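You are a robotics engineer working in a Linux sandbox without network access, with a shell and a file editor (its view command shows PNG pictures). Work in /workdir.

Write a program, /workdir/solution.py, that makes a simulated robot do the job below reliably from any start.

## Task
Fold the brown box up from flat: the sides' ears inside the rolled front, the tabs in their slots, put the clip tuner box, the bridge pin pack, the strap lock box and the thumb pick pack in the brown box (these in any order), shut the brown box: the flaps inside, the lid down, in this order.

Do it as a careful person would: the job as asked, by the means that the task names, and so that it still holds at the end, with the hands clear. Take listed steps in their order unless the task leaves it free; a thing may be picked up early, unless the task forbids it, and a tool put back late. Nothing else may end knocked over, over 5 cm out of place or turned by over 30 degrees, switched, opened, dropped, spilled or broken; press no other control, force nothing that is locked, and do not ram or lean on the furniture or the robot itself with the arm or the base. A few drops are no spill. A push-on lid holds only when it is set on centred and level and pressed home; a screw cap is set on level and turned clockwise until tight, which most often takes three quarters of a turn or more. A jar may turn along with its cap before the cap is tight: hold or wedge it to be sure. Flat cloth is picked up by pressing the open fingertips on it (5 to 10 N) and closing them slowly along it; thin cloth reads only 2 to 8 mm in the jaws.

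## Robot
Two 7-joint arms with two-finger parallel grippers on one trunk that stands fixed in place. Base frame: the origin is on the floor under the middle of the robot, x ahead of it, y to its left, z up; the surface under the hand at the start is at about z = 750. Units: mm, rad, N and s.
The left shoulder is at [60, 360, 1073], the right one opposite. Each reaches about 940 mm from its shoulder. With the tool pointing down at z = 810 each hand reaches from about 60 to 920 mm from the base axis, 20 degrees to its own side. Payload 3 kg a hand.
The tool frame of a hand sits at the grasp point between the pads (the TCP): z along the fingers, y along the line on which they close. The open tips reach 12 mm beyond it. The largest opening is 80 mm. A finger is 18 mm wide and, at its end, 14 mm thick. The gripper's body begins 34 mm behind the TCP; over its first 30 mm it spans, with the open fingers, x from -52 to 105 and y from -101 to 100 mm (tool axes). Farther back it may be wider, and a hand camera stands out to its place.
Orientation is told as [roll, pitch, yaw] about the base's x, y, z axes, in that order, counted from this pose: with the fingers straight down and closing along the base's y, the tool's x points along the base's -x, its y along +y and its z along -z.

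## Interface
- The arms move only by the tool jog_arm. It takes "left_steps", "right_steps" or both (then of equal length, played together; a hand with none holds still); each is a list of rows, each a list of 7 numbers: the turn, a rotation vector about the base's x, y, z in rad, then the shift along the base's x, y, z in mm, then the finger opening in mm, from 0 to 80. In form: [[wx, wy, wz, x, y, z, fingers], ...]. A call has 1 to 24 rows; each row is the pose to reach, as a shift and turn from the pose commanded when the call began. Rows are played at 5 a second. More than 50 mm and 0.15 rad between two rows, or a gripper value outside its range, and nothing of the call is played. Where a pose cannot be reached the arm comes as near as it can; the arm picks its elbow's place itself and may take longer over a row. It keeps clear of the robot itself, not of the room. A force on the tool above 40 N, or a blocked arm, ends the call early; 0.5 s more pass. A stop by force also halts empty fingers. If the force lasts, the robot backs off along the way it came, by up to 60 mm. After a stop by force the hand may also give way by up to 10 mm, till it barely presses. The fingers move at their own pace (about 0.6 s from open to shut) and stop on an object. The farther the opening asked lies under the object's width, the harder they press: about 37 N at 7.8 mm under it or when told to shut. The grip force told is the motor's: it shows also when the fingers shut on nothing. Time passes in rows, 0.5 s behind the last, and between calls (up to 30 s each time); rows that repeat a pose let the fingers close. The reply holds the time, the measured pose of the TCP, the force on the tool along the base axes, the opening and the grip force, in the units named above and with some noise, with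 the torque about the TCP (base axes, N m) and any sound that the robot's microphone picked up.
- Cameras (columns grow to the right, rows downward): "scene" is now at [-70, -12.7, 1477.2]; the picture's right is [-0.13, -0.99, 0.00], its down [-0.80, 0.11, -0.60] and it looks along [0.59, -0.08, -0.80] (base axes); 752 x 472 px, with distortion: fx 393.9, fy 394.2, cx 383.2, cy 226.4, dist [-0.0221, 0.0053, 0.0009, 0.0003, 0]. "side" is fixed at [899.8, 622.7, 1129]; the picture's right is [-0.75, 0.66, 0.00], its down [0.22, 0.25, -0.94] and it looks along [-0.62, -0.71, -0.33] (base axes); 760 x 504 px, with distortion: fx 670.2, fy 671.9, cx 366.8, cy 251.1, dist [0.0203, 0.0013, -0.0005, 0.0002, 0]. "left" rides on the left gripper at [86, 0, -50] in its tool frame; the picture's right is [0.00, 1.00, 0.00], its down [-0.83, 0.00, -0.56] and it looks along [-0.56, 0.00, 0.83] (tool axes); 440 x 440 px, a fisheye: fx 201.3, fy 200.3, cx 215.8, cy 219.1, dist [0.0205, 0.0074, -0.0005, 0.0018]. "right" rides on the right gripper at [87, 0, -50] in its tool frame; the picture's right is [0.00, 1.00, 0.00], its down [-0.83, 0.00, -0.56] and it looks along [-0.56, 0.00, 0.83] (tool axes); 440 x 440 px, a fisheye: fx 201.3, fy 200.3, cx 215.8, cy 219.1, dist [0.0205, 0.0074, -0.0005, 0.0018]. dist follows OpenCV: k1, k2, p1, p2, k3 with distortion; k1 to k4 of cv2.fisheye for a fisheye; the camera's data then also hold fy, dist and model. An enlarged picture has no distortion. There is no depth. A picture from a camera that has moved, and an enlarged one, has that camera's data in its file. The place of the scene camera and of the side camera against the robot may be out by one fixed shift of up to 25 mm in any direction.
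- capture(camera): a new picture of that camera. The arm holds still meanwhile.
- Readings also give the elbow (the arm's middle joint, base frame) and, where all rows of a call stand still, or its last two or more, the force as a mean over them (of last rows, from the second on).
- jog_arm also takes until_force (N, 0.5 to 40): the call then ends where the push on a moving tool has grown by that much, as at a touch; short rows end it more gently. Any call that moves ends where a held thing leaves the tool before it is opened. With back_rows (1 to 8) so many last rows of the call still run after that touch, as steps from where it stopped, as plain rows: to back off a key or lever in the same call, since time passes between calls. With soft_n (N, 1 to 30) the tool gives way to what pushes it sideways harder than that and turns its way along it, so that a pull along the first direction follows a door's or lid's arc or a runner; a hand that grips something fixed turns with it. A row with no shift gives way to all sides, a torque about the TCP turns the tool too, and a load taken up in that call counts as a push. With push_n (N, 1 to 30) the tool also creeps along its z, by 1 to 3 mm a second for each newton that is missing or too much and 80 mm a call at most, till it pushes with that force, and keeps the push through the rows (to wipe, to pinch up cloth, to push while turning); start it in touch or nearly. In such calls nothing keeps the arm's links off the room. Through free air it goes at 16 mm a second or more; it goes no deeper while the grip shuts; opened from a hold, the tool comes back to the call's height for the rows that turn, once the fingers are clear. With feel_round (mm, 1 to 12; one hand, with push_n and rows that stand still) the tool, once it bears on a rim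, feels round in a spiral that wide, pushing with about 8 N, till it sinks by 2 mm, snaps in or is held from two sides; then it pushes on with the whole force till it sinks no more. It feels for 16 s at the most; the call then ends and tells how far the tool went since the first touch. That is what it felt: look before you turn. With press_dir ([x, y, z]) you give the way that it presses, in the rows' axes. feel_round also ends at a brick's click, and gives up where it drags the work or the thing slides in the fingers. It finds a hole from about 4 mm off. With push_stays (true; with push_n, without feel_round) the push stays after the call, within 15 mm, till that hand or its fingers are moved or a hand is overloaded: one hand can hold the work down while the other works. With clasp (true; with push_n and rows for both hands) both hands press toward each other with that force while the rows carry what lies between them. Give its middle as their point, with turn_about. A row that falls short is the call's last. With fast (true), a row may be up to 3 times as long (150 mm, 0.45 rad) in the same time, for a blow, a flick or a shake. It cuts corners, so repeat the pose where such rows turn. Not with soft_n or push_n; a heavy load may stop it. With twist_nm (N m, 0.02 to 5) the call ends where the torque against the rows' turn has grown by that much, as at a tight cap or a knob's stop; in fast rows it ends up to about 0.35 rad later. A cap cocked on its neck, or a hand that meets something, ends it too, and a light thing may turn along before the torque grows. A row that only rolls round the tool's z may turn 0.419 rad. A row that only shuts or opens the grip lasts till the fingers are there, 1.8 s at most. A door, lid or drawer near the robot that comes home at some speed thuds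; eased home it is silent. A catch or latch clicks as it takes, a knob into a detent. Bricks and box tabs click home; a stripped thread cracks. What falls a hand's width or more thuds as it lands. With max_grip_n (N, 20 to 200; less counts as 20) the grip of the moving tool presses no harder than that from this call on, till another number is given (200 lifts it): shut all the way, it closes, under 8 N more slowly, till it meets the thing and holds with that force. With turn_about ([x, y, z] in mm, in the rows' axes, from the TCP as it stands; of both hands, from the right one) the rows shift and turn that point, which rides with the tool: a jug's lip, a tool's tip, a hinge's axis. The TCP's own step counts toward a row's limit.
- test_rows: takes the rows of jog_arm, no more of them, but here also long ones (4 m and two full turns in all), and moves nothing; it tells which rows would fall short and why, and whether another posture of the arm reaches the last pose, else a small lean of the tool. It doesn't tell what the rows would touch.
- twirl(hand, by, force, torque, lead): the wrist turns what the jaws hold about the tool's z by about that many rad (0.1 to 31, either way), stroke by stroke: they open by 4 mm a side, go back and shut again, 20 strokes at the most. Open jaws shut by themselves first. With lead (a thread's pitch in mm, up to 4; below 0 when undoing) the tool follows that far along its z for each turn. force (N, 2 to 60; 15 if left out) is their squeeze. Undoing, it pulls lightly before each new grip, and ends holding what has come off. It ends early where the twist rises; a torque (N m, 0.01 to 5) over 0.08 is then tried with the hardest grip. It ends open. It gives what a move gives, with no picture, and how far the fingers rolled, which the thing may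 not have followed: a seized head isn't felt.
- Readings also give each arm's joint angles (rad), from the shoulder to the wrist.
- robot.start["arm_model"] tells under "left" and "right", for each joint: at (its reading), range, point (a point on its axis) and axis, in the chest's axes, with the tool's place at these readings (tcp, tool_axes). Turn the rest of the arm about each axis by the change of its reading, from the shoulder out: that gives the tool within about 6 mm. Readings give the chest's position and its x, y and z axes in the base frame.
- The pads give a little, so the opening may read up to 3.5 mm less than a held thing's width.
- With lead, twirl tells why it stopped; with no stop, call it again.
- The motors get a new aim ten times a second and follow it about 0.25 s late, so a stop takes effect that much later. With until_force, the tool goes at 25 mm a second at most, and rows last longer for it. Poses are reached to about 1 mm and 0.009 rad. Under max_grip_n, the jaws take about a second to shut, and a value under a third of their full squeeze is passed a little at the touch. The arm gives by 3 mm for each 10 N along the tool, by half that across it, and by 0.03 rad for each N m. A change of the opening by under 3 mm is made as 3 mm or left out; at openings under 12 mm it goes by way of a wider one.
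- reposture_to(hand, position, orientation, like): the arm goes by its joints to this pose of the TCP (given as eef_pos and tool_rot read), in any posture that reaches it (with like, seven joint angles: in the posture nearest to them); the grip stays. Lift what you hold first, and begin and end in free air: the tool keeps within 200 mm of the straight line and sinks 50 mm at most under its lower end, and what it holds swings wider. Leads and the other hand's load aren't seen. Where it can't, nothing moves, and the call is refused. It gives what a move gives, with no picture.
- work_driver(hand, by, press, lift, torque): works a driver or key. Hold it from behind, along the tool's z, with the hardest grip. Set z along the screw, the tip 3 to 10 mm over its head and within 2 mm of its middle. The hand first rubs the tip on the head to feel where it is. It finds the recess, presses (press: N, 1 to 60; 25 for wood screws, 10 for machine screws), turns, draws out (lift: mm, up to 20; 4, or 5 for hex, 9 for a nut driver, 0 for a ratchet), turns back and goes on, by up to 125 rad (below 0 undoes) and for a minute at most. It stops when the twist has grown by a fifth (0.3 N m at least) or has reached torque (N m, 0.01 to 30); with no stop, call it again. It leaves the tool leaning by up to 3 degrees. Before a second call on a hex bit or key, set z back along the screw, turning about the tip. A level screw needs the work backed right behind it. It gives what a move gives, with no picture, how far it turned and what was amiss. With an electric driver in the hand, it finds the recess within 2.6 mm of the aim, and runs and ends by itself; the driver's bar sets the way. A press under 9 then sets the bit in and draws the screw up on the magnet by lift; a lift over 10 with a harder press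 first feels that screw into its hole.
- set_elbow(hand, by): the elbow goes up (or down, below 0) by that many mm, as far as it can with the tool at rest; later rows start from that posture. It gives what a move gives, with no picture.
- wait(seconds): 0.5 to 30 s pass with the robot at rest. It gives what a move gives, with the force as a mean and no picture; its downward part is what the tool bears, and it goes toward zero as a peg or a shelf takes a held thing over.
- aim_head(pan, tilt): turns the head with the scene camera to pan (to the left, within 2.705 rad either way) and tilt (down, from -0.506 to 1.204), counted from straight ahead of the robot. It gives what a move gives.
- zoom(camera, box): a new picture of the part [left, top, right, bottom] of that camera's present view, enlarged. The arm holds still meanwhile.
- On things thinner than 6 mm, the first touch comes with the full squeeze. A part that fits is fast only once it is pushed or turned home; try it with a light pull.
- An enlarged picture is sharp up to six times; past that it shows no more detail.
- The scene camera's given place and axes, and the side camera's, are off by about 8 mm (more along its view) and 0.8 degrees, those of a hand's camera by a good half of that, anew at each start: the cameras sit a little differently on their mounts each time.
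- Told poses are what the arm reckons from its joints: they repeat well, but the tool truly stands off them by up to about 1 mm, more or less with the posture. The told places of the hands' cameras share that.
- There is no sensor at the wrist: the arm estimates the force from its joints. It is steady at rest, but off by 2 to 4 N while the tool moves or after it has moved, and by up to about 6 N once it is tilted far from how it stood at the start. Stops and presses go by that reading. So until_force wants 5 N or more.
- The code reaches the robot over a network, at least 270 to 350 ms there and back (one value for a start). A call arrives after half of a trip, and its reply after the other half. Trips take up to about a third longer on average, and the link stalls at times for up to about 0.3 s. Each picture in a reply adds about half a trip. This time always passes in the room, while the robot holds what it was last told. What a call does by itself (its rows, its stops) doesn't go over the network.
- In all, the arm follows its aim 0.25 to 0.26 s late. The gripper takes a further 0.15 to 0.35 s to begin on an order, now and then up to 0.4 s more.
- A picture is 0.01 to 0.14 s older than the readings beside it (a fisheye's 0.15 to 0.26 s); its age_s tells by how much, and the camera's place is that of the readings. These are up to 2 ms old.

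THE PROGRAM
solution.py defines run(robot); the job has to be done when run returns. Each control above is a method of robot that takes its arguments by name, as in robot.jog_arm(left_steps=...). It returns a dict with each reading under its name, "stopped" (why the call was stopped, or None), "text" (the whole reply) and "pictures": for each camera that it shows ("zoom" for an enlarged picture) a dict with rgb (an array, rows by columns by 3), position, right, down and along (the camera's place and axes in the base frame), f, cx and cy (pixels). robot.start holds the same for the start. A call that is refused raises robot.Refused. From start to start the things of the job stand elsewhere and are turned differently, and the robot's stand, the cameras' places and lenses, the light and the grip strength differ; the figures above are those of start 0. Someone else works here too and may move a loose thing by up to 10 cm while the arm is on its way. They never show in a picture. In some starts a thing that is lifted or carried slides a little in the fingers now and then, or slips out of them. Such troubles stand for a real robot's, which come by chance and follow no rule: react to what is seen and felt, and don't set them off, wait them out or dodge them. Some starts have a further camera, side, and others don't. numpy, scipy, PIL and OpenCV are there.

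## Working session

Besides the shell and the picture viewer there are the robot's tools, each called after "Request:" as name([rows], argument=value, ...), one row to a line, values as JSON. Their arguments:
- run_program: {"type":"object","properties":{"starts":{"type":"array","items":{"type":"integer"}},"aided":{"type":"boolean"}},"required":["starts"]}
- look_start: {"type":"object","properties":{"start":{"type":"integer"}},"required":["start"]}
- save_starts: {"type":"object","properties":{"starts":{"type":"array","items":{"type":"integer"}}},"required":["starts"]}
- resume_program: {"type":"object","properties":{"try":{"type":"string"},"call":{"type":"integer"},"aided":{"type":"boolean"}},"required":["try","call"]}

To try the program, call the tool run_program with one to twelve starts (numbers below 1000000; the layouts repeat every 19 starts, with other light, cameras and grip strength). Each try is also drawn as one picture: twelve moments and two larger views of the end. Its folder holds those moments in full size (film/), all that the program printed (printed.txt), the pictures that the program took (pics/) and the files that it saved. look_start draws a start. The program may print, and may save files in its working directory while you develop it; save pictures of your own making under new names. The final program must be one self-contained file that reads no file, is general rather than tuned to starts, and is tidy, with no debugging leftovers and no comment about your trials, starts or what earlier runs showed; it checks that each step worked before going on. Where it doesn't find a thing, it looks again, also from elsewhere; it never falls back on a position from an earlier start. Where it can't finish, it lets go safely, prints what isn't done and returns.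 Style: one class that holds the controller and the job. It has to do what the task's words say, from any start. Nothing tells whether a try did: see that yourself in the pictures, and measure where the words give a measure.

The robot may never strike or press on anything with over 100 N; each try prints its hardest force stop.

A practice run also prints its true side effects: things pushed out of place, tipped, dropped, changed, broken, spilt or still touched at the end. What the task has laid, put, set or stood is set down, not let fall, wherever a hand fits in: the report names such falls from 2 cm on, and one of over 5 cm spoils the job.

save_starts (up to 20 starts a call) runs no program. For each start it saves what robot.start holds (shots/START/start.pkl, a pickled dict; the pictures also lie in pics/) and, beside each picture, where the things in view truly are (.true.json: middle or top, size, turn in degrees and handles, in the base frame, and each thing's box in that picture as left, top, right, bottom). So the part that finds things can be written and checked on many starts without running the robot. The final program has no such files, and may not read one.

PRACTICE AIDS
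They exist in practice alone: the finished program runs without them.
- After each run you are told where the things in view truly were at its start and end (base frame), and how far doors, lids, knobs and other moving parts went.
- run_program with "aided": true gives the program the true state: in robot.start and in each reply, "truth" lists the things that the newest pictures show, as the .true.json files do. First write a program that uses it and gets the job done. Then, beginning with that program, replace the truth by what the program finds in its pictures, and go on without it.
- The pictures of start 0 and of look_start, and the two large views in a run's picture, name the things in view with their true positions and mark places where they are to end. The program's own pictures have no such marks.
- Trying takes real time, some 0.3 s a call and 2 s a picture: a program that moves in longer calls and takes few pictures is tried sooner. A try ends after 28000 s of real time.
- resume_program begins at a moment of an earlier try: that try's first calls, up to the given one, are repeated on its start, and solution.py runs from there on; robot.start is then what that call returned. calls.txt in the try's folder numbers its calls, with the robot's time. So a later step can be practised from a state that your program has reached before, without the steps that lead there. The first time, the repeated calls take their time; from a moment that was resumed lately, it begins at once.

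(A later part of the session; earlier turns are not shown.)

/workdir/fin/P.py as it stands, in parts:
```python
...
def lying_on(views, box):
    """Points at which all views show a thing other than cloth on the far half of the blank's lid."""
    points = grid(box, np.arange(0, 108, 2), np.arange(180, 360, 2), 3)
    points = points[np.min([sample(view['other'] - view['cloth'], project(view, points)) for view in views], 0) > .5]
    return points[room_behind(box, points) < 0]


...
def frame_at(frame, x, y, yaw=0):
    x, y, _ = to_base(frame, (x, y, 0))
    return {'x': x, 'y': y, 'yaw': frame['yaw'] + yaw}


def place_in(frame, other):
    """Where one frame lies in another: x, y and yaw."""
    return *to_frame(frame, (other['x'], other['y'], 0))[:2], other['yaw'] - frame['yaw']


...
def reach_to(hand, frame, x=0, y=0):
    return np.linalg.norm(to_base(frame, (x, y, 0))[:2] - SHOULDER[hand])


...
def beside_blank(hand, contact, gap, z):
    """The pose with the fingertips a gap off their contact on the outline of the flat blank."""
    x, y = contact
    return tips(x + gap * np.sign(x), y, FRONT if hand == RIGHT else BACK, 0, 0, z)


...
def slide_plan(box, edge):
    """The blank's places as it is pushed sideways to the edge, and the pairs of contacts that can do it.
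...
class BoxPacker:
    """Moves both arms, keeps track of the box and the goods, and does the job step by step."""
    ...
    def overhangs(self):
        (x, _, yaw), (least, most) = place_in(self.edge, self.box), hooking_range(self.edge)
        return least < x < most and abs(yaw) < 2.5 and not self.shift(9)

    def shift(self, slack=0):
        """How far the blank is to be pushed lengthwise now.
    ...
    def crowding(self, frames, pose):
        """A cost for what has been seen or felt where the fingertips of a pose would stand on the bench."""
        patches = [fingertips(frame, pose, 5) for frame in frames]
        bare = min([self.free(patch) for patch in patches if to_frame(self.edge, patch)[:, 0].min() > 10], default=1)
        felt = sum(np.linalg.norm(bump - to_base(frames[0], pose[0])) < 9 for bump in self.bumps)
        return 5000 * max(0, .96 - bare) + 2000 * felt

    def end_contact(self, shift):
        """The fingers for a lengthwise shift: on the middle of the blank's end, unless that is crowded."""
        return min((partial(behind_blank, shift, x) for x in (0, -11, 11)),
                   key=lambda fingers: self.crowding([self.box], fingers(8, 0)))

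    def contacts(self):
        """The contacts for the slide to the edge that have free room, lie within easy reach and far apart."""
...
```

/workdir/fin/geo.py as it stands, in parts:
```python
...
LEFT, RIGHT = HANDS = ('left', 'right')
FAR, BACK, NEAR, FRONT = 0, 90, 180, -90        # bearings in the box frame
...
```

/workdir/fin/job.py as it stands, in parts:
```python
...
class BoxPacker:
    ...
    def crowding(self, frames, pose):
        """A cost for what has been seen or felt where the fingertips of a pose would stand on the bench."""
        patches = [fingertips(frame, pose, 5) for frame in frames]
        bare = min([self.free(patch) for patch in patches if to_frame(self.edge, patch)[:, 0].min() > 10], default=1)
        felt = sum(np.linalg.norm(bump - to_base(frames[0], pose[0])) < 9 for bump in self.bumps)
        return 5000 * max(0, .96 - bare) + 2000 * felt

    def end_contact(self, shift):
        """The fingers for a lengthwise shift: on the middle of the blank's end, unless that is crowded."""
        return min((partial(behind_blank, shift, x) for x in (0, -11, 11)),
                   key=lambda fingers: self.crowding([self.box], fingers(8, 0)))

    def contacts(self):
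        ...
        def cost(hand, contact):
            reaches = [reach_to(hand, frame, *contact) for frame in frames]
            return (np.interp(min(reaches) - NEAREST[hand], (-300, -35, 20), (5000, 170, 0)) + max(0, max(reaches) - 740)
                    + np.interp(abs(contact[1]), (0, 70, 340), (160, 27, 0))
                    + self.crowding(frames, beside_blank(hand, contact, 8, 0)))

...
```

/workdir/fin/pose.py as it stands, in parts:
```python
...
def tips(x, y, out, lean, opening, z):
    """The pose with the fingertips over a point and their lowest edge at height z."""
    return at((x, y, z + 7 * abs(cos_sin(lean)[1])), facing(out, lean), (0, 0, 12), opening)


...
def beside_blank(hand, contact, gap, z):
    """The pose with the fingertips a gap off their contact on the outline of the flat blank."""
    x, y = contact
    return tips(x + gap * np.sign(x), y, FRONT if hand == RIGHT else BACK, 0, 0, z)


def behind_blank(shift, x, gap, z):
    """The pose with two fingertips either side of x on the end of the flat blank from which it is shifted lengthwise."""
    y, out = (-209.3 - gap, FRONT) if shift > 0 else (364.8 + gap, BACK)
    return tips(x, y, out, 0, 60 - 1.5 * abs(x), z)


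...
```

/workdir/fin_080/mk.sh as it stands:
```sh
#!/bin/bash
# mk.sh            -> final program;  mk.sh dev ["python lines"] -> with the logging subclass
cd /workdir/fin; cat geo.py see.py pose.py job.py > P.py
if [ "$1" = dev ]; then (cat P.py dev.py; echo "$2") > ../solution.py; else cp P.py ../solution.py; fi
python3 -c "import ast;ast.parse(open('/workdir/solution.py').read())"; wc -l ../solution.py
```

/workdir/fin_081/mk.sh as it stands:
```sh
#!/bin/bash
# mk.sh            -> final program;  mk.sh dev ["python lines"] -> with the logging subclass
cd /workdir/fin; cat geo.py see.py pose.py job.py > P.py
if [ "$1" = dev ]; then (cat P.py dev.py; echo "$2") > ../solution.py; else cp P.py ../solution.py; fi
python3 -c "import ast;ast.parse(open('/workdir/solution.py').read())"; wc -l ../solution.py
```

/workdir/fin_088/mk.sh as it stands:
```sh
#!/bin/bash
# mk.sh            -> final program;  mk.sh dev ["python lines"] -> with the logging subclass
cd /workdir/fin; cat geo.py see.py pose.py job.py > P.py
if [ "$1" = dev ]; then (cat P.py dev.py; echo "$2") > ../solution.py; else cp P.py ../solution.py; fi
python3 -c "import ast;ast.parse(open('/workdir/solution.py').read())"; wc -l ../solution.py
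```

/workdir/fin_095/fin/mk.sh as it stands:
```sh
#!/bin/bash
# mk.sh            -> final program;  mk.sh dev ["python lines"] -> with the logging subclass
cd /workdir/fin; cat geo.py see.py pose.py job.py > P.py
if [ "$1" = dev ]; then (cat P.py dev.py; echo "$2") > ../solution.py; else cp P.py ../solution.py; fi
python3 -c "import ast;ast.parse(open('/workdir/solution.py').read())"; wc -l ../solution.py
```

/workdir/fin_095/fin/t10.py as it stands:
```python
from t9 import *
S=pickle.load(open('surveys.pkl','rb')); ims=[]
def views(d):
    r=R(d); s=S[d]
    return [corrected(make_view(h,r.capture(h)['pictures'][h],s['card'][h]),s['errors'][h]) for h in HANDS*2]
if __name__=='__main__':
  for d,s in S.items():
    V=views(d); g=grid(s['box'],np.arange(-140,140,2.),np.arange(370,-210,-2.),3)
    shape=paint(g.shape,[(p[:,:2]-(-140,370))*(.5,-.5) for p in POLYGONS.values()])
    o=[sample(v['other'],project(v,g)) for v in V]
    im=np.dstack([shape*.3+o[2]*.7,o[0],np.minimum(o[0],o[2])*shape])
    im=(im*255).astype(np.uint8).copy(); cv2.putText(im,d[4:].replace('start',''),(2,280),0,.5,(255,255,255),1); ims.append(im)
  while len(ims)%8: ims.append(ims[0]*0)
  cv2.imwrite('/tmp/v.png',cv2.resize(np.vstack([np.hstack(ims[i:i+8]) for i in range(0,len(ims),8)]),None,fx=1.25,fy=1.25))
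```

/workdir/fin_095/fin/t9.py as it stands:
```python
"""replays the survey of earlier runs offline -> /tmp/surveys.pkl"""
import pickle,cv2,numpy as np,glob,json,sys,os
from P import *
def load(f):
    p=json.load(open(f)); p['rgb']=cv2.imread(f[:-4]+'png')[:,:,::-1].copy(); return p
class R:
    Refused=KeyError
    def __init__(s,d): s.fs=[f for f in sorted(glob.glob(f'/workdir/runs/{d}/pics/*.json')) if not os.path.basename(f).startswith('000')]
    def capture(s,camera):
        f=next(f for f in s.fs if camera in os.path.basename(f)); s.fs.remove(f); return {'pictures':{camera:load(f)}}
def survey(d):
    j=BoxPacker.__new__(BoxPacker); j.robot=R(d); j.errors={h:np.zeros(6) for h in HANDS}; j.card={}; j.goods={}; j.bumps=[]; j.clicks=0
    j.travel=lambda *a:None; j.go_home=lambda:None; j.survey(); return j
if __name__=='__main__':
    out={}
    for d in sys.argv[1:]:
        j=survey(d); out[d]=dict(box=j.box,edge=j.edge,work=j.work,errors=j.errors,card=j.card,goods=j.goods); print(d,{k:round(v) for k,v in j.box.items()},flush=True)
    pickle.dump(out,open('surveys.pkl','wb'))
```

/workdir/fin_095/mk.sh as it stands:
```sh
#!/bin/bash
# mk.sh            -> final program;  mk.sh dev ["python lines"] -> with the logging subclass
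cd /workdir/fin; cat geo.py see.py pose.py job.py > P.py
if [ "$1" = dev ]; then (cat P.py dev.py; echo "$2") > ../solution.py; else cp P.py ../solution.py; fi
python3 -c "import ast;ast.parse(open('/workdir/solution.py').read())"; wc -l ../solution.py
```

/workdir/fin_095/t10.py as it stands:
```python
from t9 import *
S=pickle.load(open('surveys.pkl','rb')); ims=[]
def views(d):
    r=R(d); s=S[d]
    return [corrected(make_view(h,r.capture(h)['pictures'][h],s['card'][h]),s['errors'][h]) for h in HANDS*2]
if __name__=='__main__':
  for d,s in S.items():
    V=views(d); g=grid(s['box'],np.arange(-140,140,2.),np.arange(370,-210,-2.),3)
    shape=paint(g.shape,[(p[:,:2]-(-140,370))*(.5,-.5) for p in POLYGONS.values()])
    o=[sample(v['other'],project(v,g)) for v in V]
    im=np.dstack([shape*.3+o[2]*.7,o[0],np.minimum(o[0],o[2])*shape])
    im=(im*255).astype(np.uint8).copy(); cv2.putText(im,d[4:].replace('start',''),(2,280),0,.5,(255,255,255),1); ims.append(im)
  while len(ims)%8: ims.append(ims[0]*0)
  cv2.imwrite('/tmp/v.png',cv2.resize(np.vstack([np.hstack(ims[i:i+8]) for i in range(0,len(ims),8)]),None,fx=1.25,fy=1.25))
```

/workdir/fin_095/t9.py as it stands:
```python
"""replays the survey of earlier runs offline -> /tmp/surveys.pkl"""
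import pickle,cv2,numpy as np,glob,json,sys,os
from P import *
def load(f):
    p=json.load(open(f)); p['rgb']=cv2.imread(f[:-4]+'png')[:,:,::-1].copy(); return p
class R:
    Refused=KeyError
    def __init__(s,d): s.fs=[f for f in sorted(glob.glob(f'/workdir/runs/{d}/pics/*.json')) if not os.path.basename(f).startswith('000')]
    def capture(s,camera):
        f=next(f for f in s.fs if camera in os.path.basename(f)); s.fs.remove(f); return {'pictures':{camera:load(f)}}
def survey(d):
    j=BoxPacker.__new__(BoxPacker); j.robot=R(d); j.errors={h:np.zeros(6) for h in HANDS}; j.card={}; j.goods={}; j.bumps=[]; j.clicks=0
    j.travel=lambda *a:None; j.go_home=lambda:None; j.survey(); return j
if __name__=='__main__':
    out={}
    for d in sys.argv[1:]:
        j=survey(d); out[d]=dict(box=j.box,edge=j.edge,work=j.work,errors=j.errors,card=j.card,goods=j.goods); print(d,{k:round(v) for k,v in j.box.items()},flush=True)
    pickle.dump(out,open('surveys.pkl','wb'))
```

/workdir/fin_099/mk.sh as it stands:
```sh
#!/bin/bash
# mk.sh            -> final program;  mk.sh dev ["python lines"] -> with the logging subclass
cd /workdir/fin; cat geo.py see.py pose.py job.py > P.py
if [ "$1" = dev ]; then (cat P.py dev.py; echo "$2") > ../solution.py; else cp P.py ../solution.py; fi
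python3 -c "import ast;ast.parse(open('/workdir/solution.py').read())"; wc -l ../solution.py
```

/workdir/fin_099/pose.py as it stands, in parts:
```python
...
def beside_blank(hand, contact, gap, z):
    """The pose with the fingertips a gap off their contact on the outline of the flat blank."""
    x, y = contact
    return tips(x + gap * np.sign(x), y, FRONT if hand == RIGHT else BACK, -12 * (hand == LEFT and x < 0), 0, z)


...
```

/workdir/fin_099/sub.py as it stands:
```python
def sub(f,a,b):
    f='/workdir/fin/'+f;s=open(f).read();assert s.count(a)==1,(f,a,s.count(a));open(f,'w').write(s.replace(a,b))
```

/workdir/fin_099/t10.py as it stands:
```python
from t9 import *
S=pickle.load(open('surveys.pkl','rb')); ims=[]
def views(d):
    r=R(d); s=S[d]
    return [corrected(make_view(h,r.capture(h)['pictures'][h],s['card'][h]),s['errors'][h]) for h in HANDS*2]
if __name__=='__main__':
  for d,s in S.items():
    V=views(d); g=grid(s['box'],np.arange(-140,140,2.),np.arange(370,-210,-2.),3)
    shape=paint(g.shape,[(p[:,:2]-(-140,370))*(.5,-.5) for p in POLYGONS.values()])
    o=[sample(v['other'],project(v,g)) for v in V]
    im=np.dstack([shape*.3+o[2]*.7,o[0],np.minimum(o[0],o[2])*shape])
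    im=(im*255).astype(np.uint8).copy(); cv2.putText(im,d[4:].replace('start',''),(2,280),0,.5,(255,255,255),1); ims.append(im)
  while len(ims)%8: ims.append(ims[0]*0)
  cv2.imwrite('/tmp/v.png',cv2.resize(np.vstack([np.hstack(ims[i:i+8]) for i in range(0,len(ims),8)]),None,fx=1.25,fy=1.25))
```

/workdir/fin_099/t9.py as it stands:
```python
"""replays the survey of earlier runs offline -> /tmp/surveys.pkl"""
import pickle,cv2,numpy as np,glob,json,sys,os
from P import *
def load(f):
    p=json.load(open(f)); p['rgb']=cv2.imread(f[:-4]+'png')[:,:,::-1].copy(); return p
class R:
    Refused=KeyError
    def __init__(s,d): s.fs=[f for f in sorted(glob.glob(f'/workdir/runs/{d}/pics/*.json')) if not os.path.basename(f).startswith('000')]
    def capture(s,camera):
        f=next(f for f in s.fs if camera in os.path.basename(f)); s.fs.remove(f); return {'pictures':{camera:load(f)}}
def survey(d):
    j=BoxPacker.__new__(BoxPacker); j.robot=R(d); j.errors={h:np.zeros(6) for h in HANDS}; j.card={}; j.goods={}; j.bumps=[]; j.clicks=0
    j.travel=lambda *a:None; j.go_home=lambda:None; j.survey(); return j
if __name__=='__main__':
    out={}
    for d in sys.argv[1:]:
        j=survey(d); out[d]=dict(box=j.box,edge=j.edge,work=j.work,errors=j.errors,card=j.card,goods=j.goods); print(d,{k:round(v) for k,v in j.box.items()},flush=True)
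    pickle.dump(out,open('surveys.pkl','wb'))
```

```bash
cd /workdir/fin && python3 t9.py 098_start57 098_start58 099_start78 098_start60 098_start61 099_start81 098_start63 098_start64 099_start84 099_start66 099_start67 099_start86 098_start68 099_start69 099_start88 099_start89 098_start71 099_start91 099_start92 099_start93 098_start75 >/dev/null; cat > t11.py <<'EOF'
from t10 import *
for d,s in S.items():
    V=views(d); p=lying_on(V[::2],s['box']); j=BoxPacker.__new__(BoxPacker); j.__dict__.update(s); j.overlying=p; j.views=V[2:]; j.bumps=[]
    o=['(%.0f,%.0f,%.0f)'%(place_in(j.edge,j.box)[0],j.box['y'],place_in(j.edge,j.box)[2])]
    for i in range(5):
        if j.overhangs(): break
        sh=j.shift()
        if sh: o.append(f'along{sh:.0f}@{j.end_contact(sh).args[1]}'); j.box=frame_at(j.box,0,sh)
        else:
            c=j.contacts(); F=slide_plan(j.box,j.edge)[0]
            o+=[f"{c[h]}r{min(reach_to(h,f,*c[h]) for f in F):.0f}c{j.crowding(F,beside_blank(h,c[h],8,0)):.0f}" for h in HANDS]; j.box=F[-1]
    print(int(d[9:])%19,d[9:],len(p),*o,'y',round(j.box['y']),round(s['work']['y']))
EOF
python3 t11.py
```

```text
0 57 0 (154,-181,4) along70@0 (120.7, 280)r506c0 (80.8, -162)r435c0 y -113 -113
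1 58 0 (114,-79,-3) (71.3, 336)r479c0 (80.8, -162)r490c0 y -79 -79
2 78 27 (170,-72,-16) along-44@0 (120.7, 280)r504c0 (80.8, -162)r437c0 y -104 -79
3 60 0 (147,-99,6) (71.3, 336)r437c0 (80.8, -162)r438c0 y -103 -103
4 61 0 (140,-121,-7) along40@0 (71.3, 336)r382c0 (80.8, -162)r395c0 y -78 -78
5 81 0 (115,5,-16) along-50@0 (120.7, 280)r393c0 (-133.3, 10)r349c0 y -43 -43
6 63 0 (133,-22,26) (-131.8, 120)r345c0 (133.3, -70)r542c0 y -32 -32
7 64 0 (115,-31,13) (-131.8, 120)r319c0 (80.8, -162)r409c0 y -34 -34
8 84 0 (120,-165,6) along60@0 (71.3, 336)r469c0 (80.8, -162)r485c0 y -107 -107
9 66 0 (136,-52,-10) (71.3, 336)r573c0 (80.8, -162)r596c0 y -48 -48
10 67 0 (155,-70,18) along40@11 (-131.8, 120)r304c0 (131.8, -115)r434c17 y -40 -40
10 86 0 (155,-71,18) (-131.8, 120)r341c0 (133.3, -70)r438c0 y -80 -50
11 68 15 (167,-131,-10) along-34@0 (120.7, 280)r526c0 (131.8, -115)r485c0 along45@0 y -113 -113
12 69 0 (154,-61,22) (-131.8, 120)r353c0 (133.3, -30)r499c365 y -73 -74
12 88 0 (154,-62,22) (-131.8, 120)r355c0 (133.3, -30)r499c233 y -75 -75
13 89 134 (168,-2,-16) along-104@0 (120.7, 280)r499c0 (80.8, -162)r437c0 y -95 -70
14 71 0 (141,-156,22) along90@0 (-131.8, 120)r356c0 (80.8, -162)r396c0 y -76 -76
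15 91 0 (162,-46,13) (-120.7, 192)r354c0 (133.3, 10)r616c174 y -54 -54
16 92 0 (139,-4,9) (71.3, 336)r773c0 (80.8, -162)r471c0 along-80@-11 y -30 -37
17 93 41 (129,22,-20) along-72@0 (120.7, 280)r392c0 (-133.3, 10)r347c0 y -43 -44
18 75 0 (125,-226,-6) along140@-11 (120.7, 235)r468c0 (80.8, -162)r394c0 y -84 -84
```

```bash
cd /workdir/fin && cat > e2.py <<'EOF'
from sub import sub
sub('pose.py', 'FRONT if hand == RIGHT else BACK, 0, 0, z)', 'FRONT if hand == RIGHT else BACK, -12 * (hand == LEFT and x < 0), 0, z)')
sub('pose.py', '''    y, out = (-209.3 - gap, FRONT) if shift > 0 else (364.8 + gap, BACK)
    return tips(x, y, out, 0, 60 - 1.5 * abs(x), z)
''', '''    return tips(x, -209.3 - gap, FRONT, 0, 60, z) if shift > 0 else tips(x - 8, 364.8 + gap, BACK, 0, 44, z)
''')
sub('pose.py', 'two fingertips either side of x on the end of the flat blank from which it is shifted lengthwise.', 'two fingertips on the end of the flat blank from which it is shifted lengthwise, x off their place.')
sub('job.py', '(0, -11, 11)', '(0, -7, 7)')
sub('job.py', 'pose[0])) < 9 for bump', 'pose[0])) < 6 for bump')
sub('job.py', ': on the middle of the blank\'s end, unless that is crowded.', ', moved a little aside if their place is crowded.')
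sub('job.py', '''            reaches = [reach_to(hand, frame, *contact) for frame in frames]
''', '''            pose = beside_blank(hand, contact, 8, 0)
            reaches = [reach_to(hand, frame, *(pose[0] - 210 * pose[1][:, 2])[:2]) for frame in frames]
''')
sub('job.py', '''(160, 27, 0))
                    + self.crowding(frames, beside_blank(hand, contact, 8, 0)))''', '''(160, 27, 0)) + self.crowding(frames, pose))''')
EOF
python3 e2.py && ./mk.sh dev && python3 t11.py
```

```text
1735 ../solution.py
0 57 0 (154,-181,4) along70@0 (120.7, 280)r506c0 (80.8, -162)r435c0 y -113 -113
1 58 0 (114,-79,-3) (71.3, 336)r479c0 (80.8, -162)r490c0 y -79 -79
2 78 27 (170,-72,-16) along-44@0 (120.7, 280)r504c0 (80.8, -162)r437c0 y -104 -79
3 60 0 (147,-99,6) (71.3, 336)r437c0 (80.8, -162)r438c0 y -103 -103
4 61 0 (140,-121,-7) along40@0 (71.3, 336)r382c0 (80.8, -162)r395c0 y -78 -78
5 81 0 (115,5,-16) along-50@0 (120.7, 280)r393c0 (-133.3, 10)r349c0 y -43 -43
6 63 0 (133,-22,26) (-131.8, 120)r345c0 (133.3, -70)r542c0 y -32 -32
7 64 0 (115,-31,13) (-131.8, 120)r319c0 (80.8, -162)r409c0 y -34 -34
8 84 0 (120,-165,6) along60@0 (71.3, 336)r469c0 (80.8, -162)r485c0 y -107 -107
9 66 0 (136,-52,-10) (71.3, 336)r573c0 (80.8, -162)r596c0 y -48 -48
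10 67 0 (155,-70,18) along40@7 (-131.8, 120)r304c0 (131.8, -115)r434c17 y -40 -40
10 86 0 (155,-71,18) (-131.8, 120)r341c0 (133.3, -70)r438c0 y -80 -50
11 68 15 (167,-131,-10) along-34@0 (120.7, 280)r526c0 (131.8, -115)r485c0 along45@0 y -113 -113
12 69 0 (154,-61,22) (-120.7, 192)r298c0 (133.3, 10)r521c0 y -73 -74
12 88 0 (154,-62,22) (-120.7, 192)r299c0 (133.3, 10)r521c0 y -75 -75
13 89 134 (168,-2,-16) along-104@0 (120.7, 280)r499c0 (80.8, -162)r437c0 y -95 -70
14 71 0 (141,-156,22) along90@0 (-131.8, 120)r356c0 (80.8, -162)r396c0 y -76 -76
15 91 0 (162,-46,13) (-120.7, 192)r354c0 (133.3, 10)r616c174 y -54 -54
16 92 0 (139,-4,9) (71.3, 336)r773c0 (80.8, -162)r471c0 along-80@0 y -30 -37
17 93 41 (129,22,-20) along-72@0 (120.7, 280)r392c0 (-133.3, 10)r347c0 y -43 -44
18 75 0 (125,-226,-6) along140@-7 (120.7, 235)r468c0 (80.8, -162)r394c0 y -84 -84
```

```bash
cd /workdir/fin && ./mk.sh dev "Dev.STOP='bring'"
```

```text
1735 ../solution.py
```

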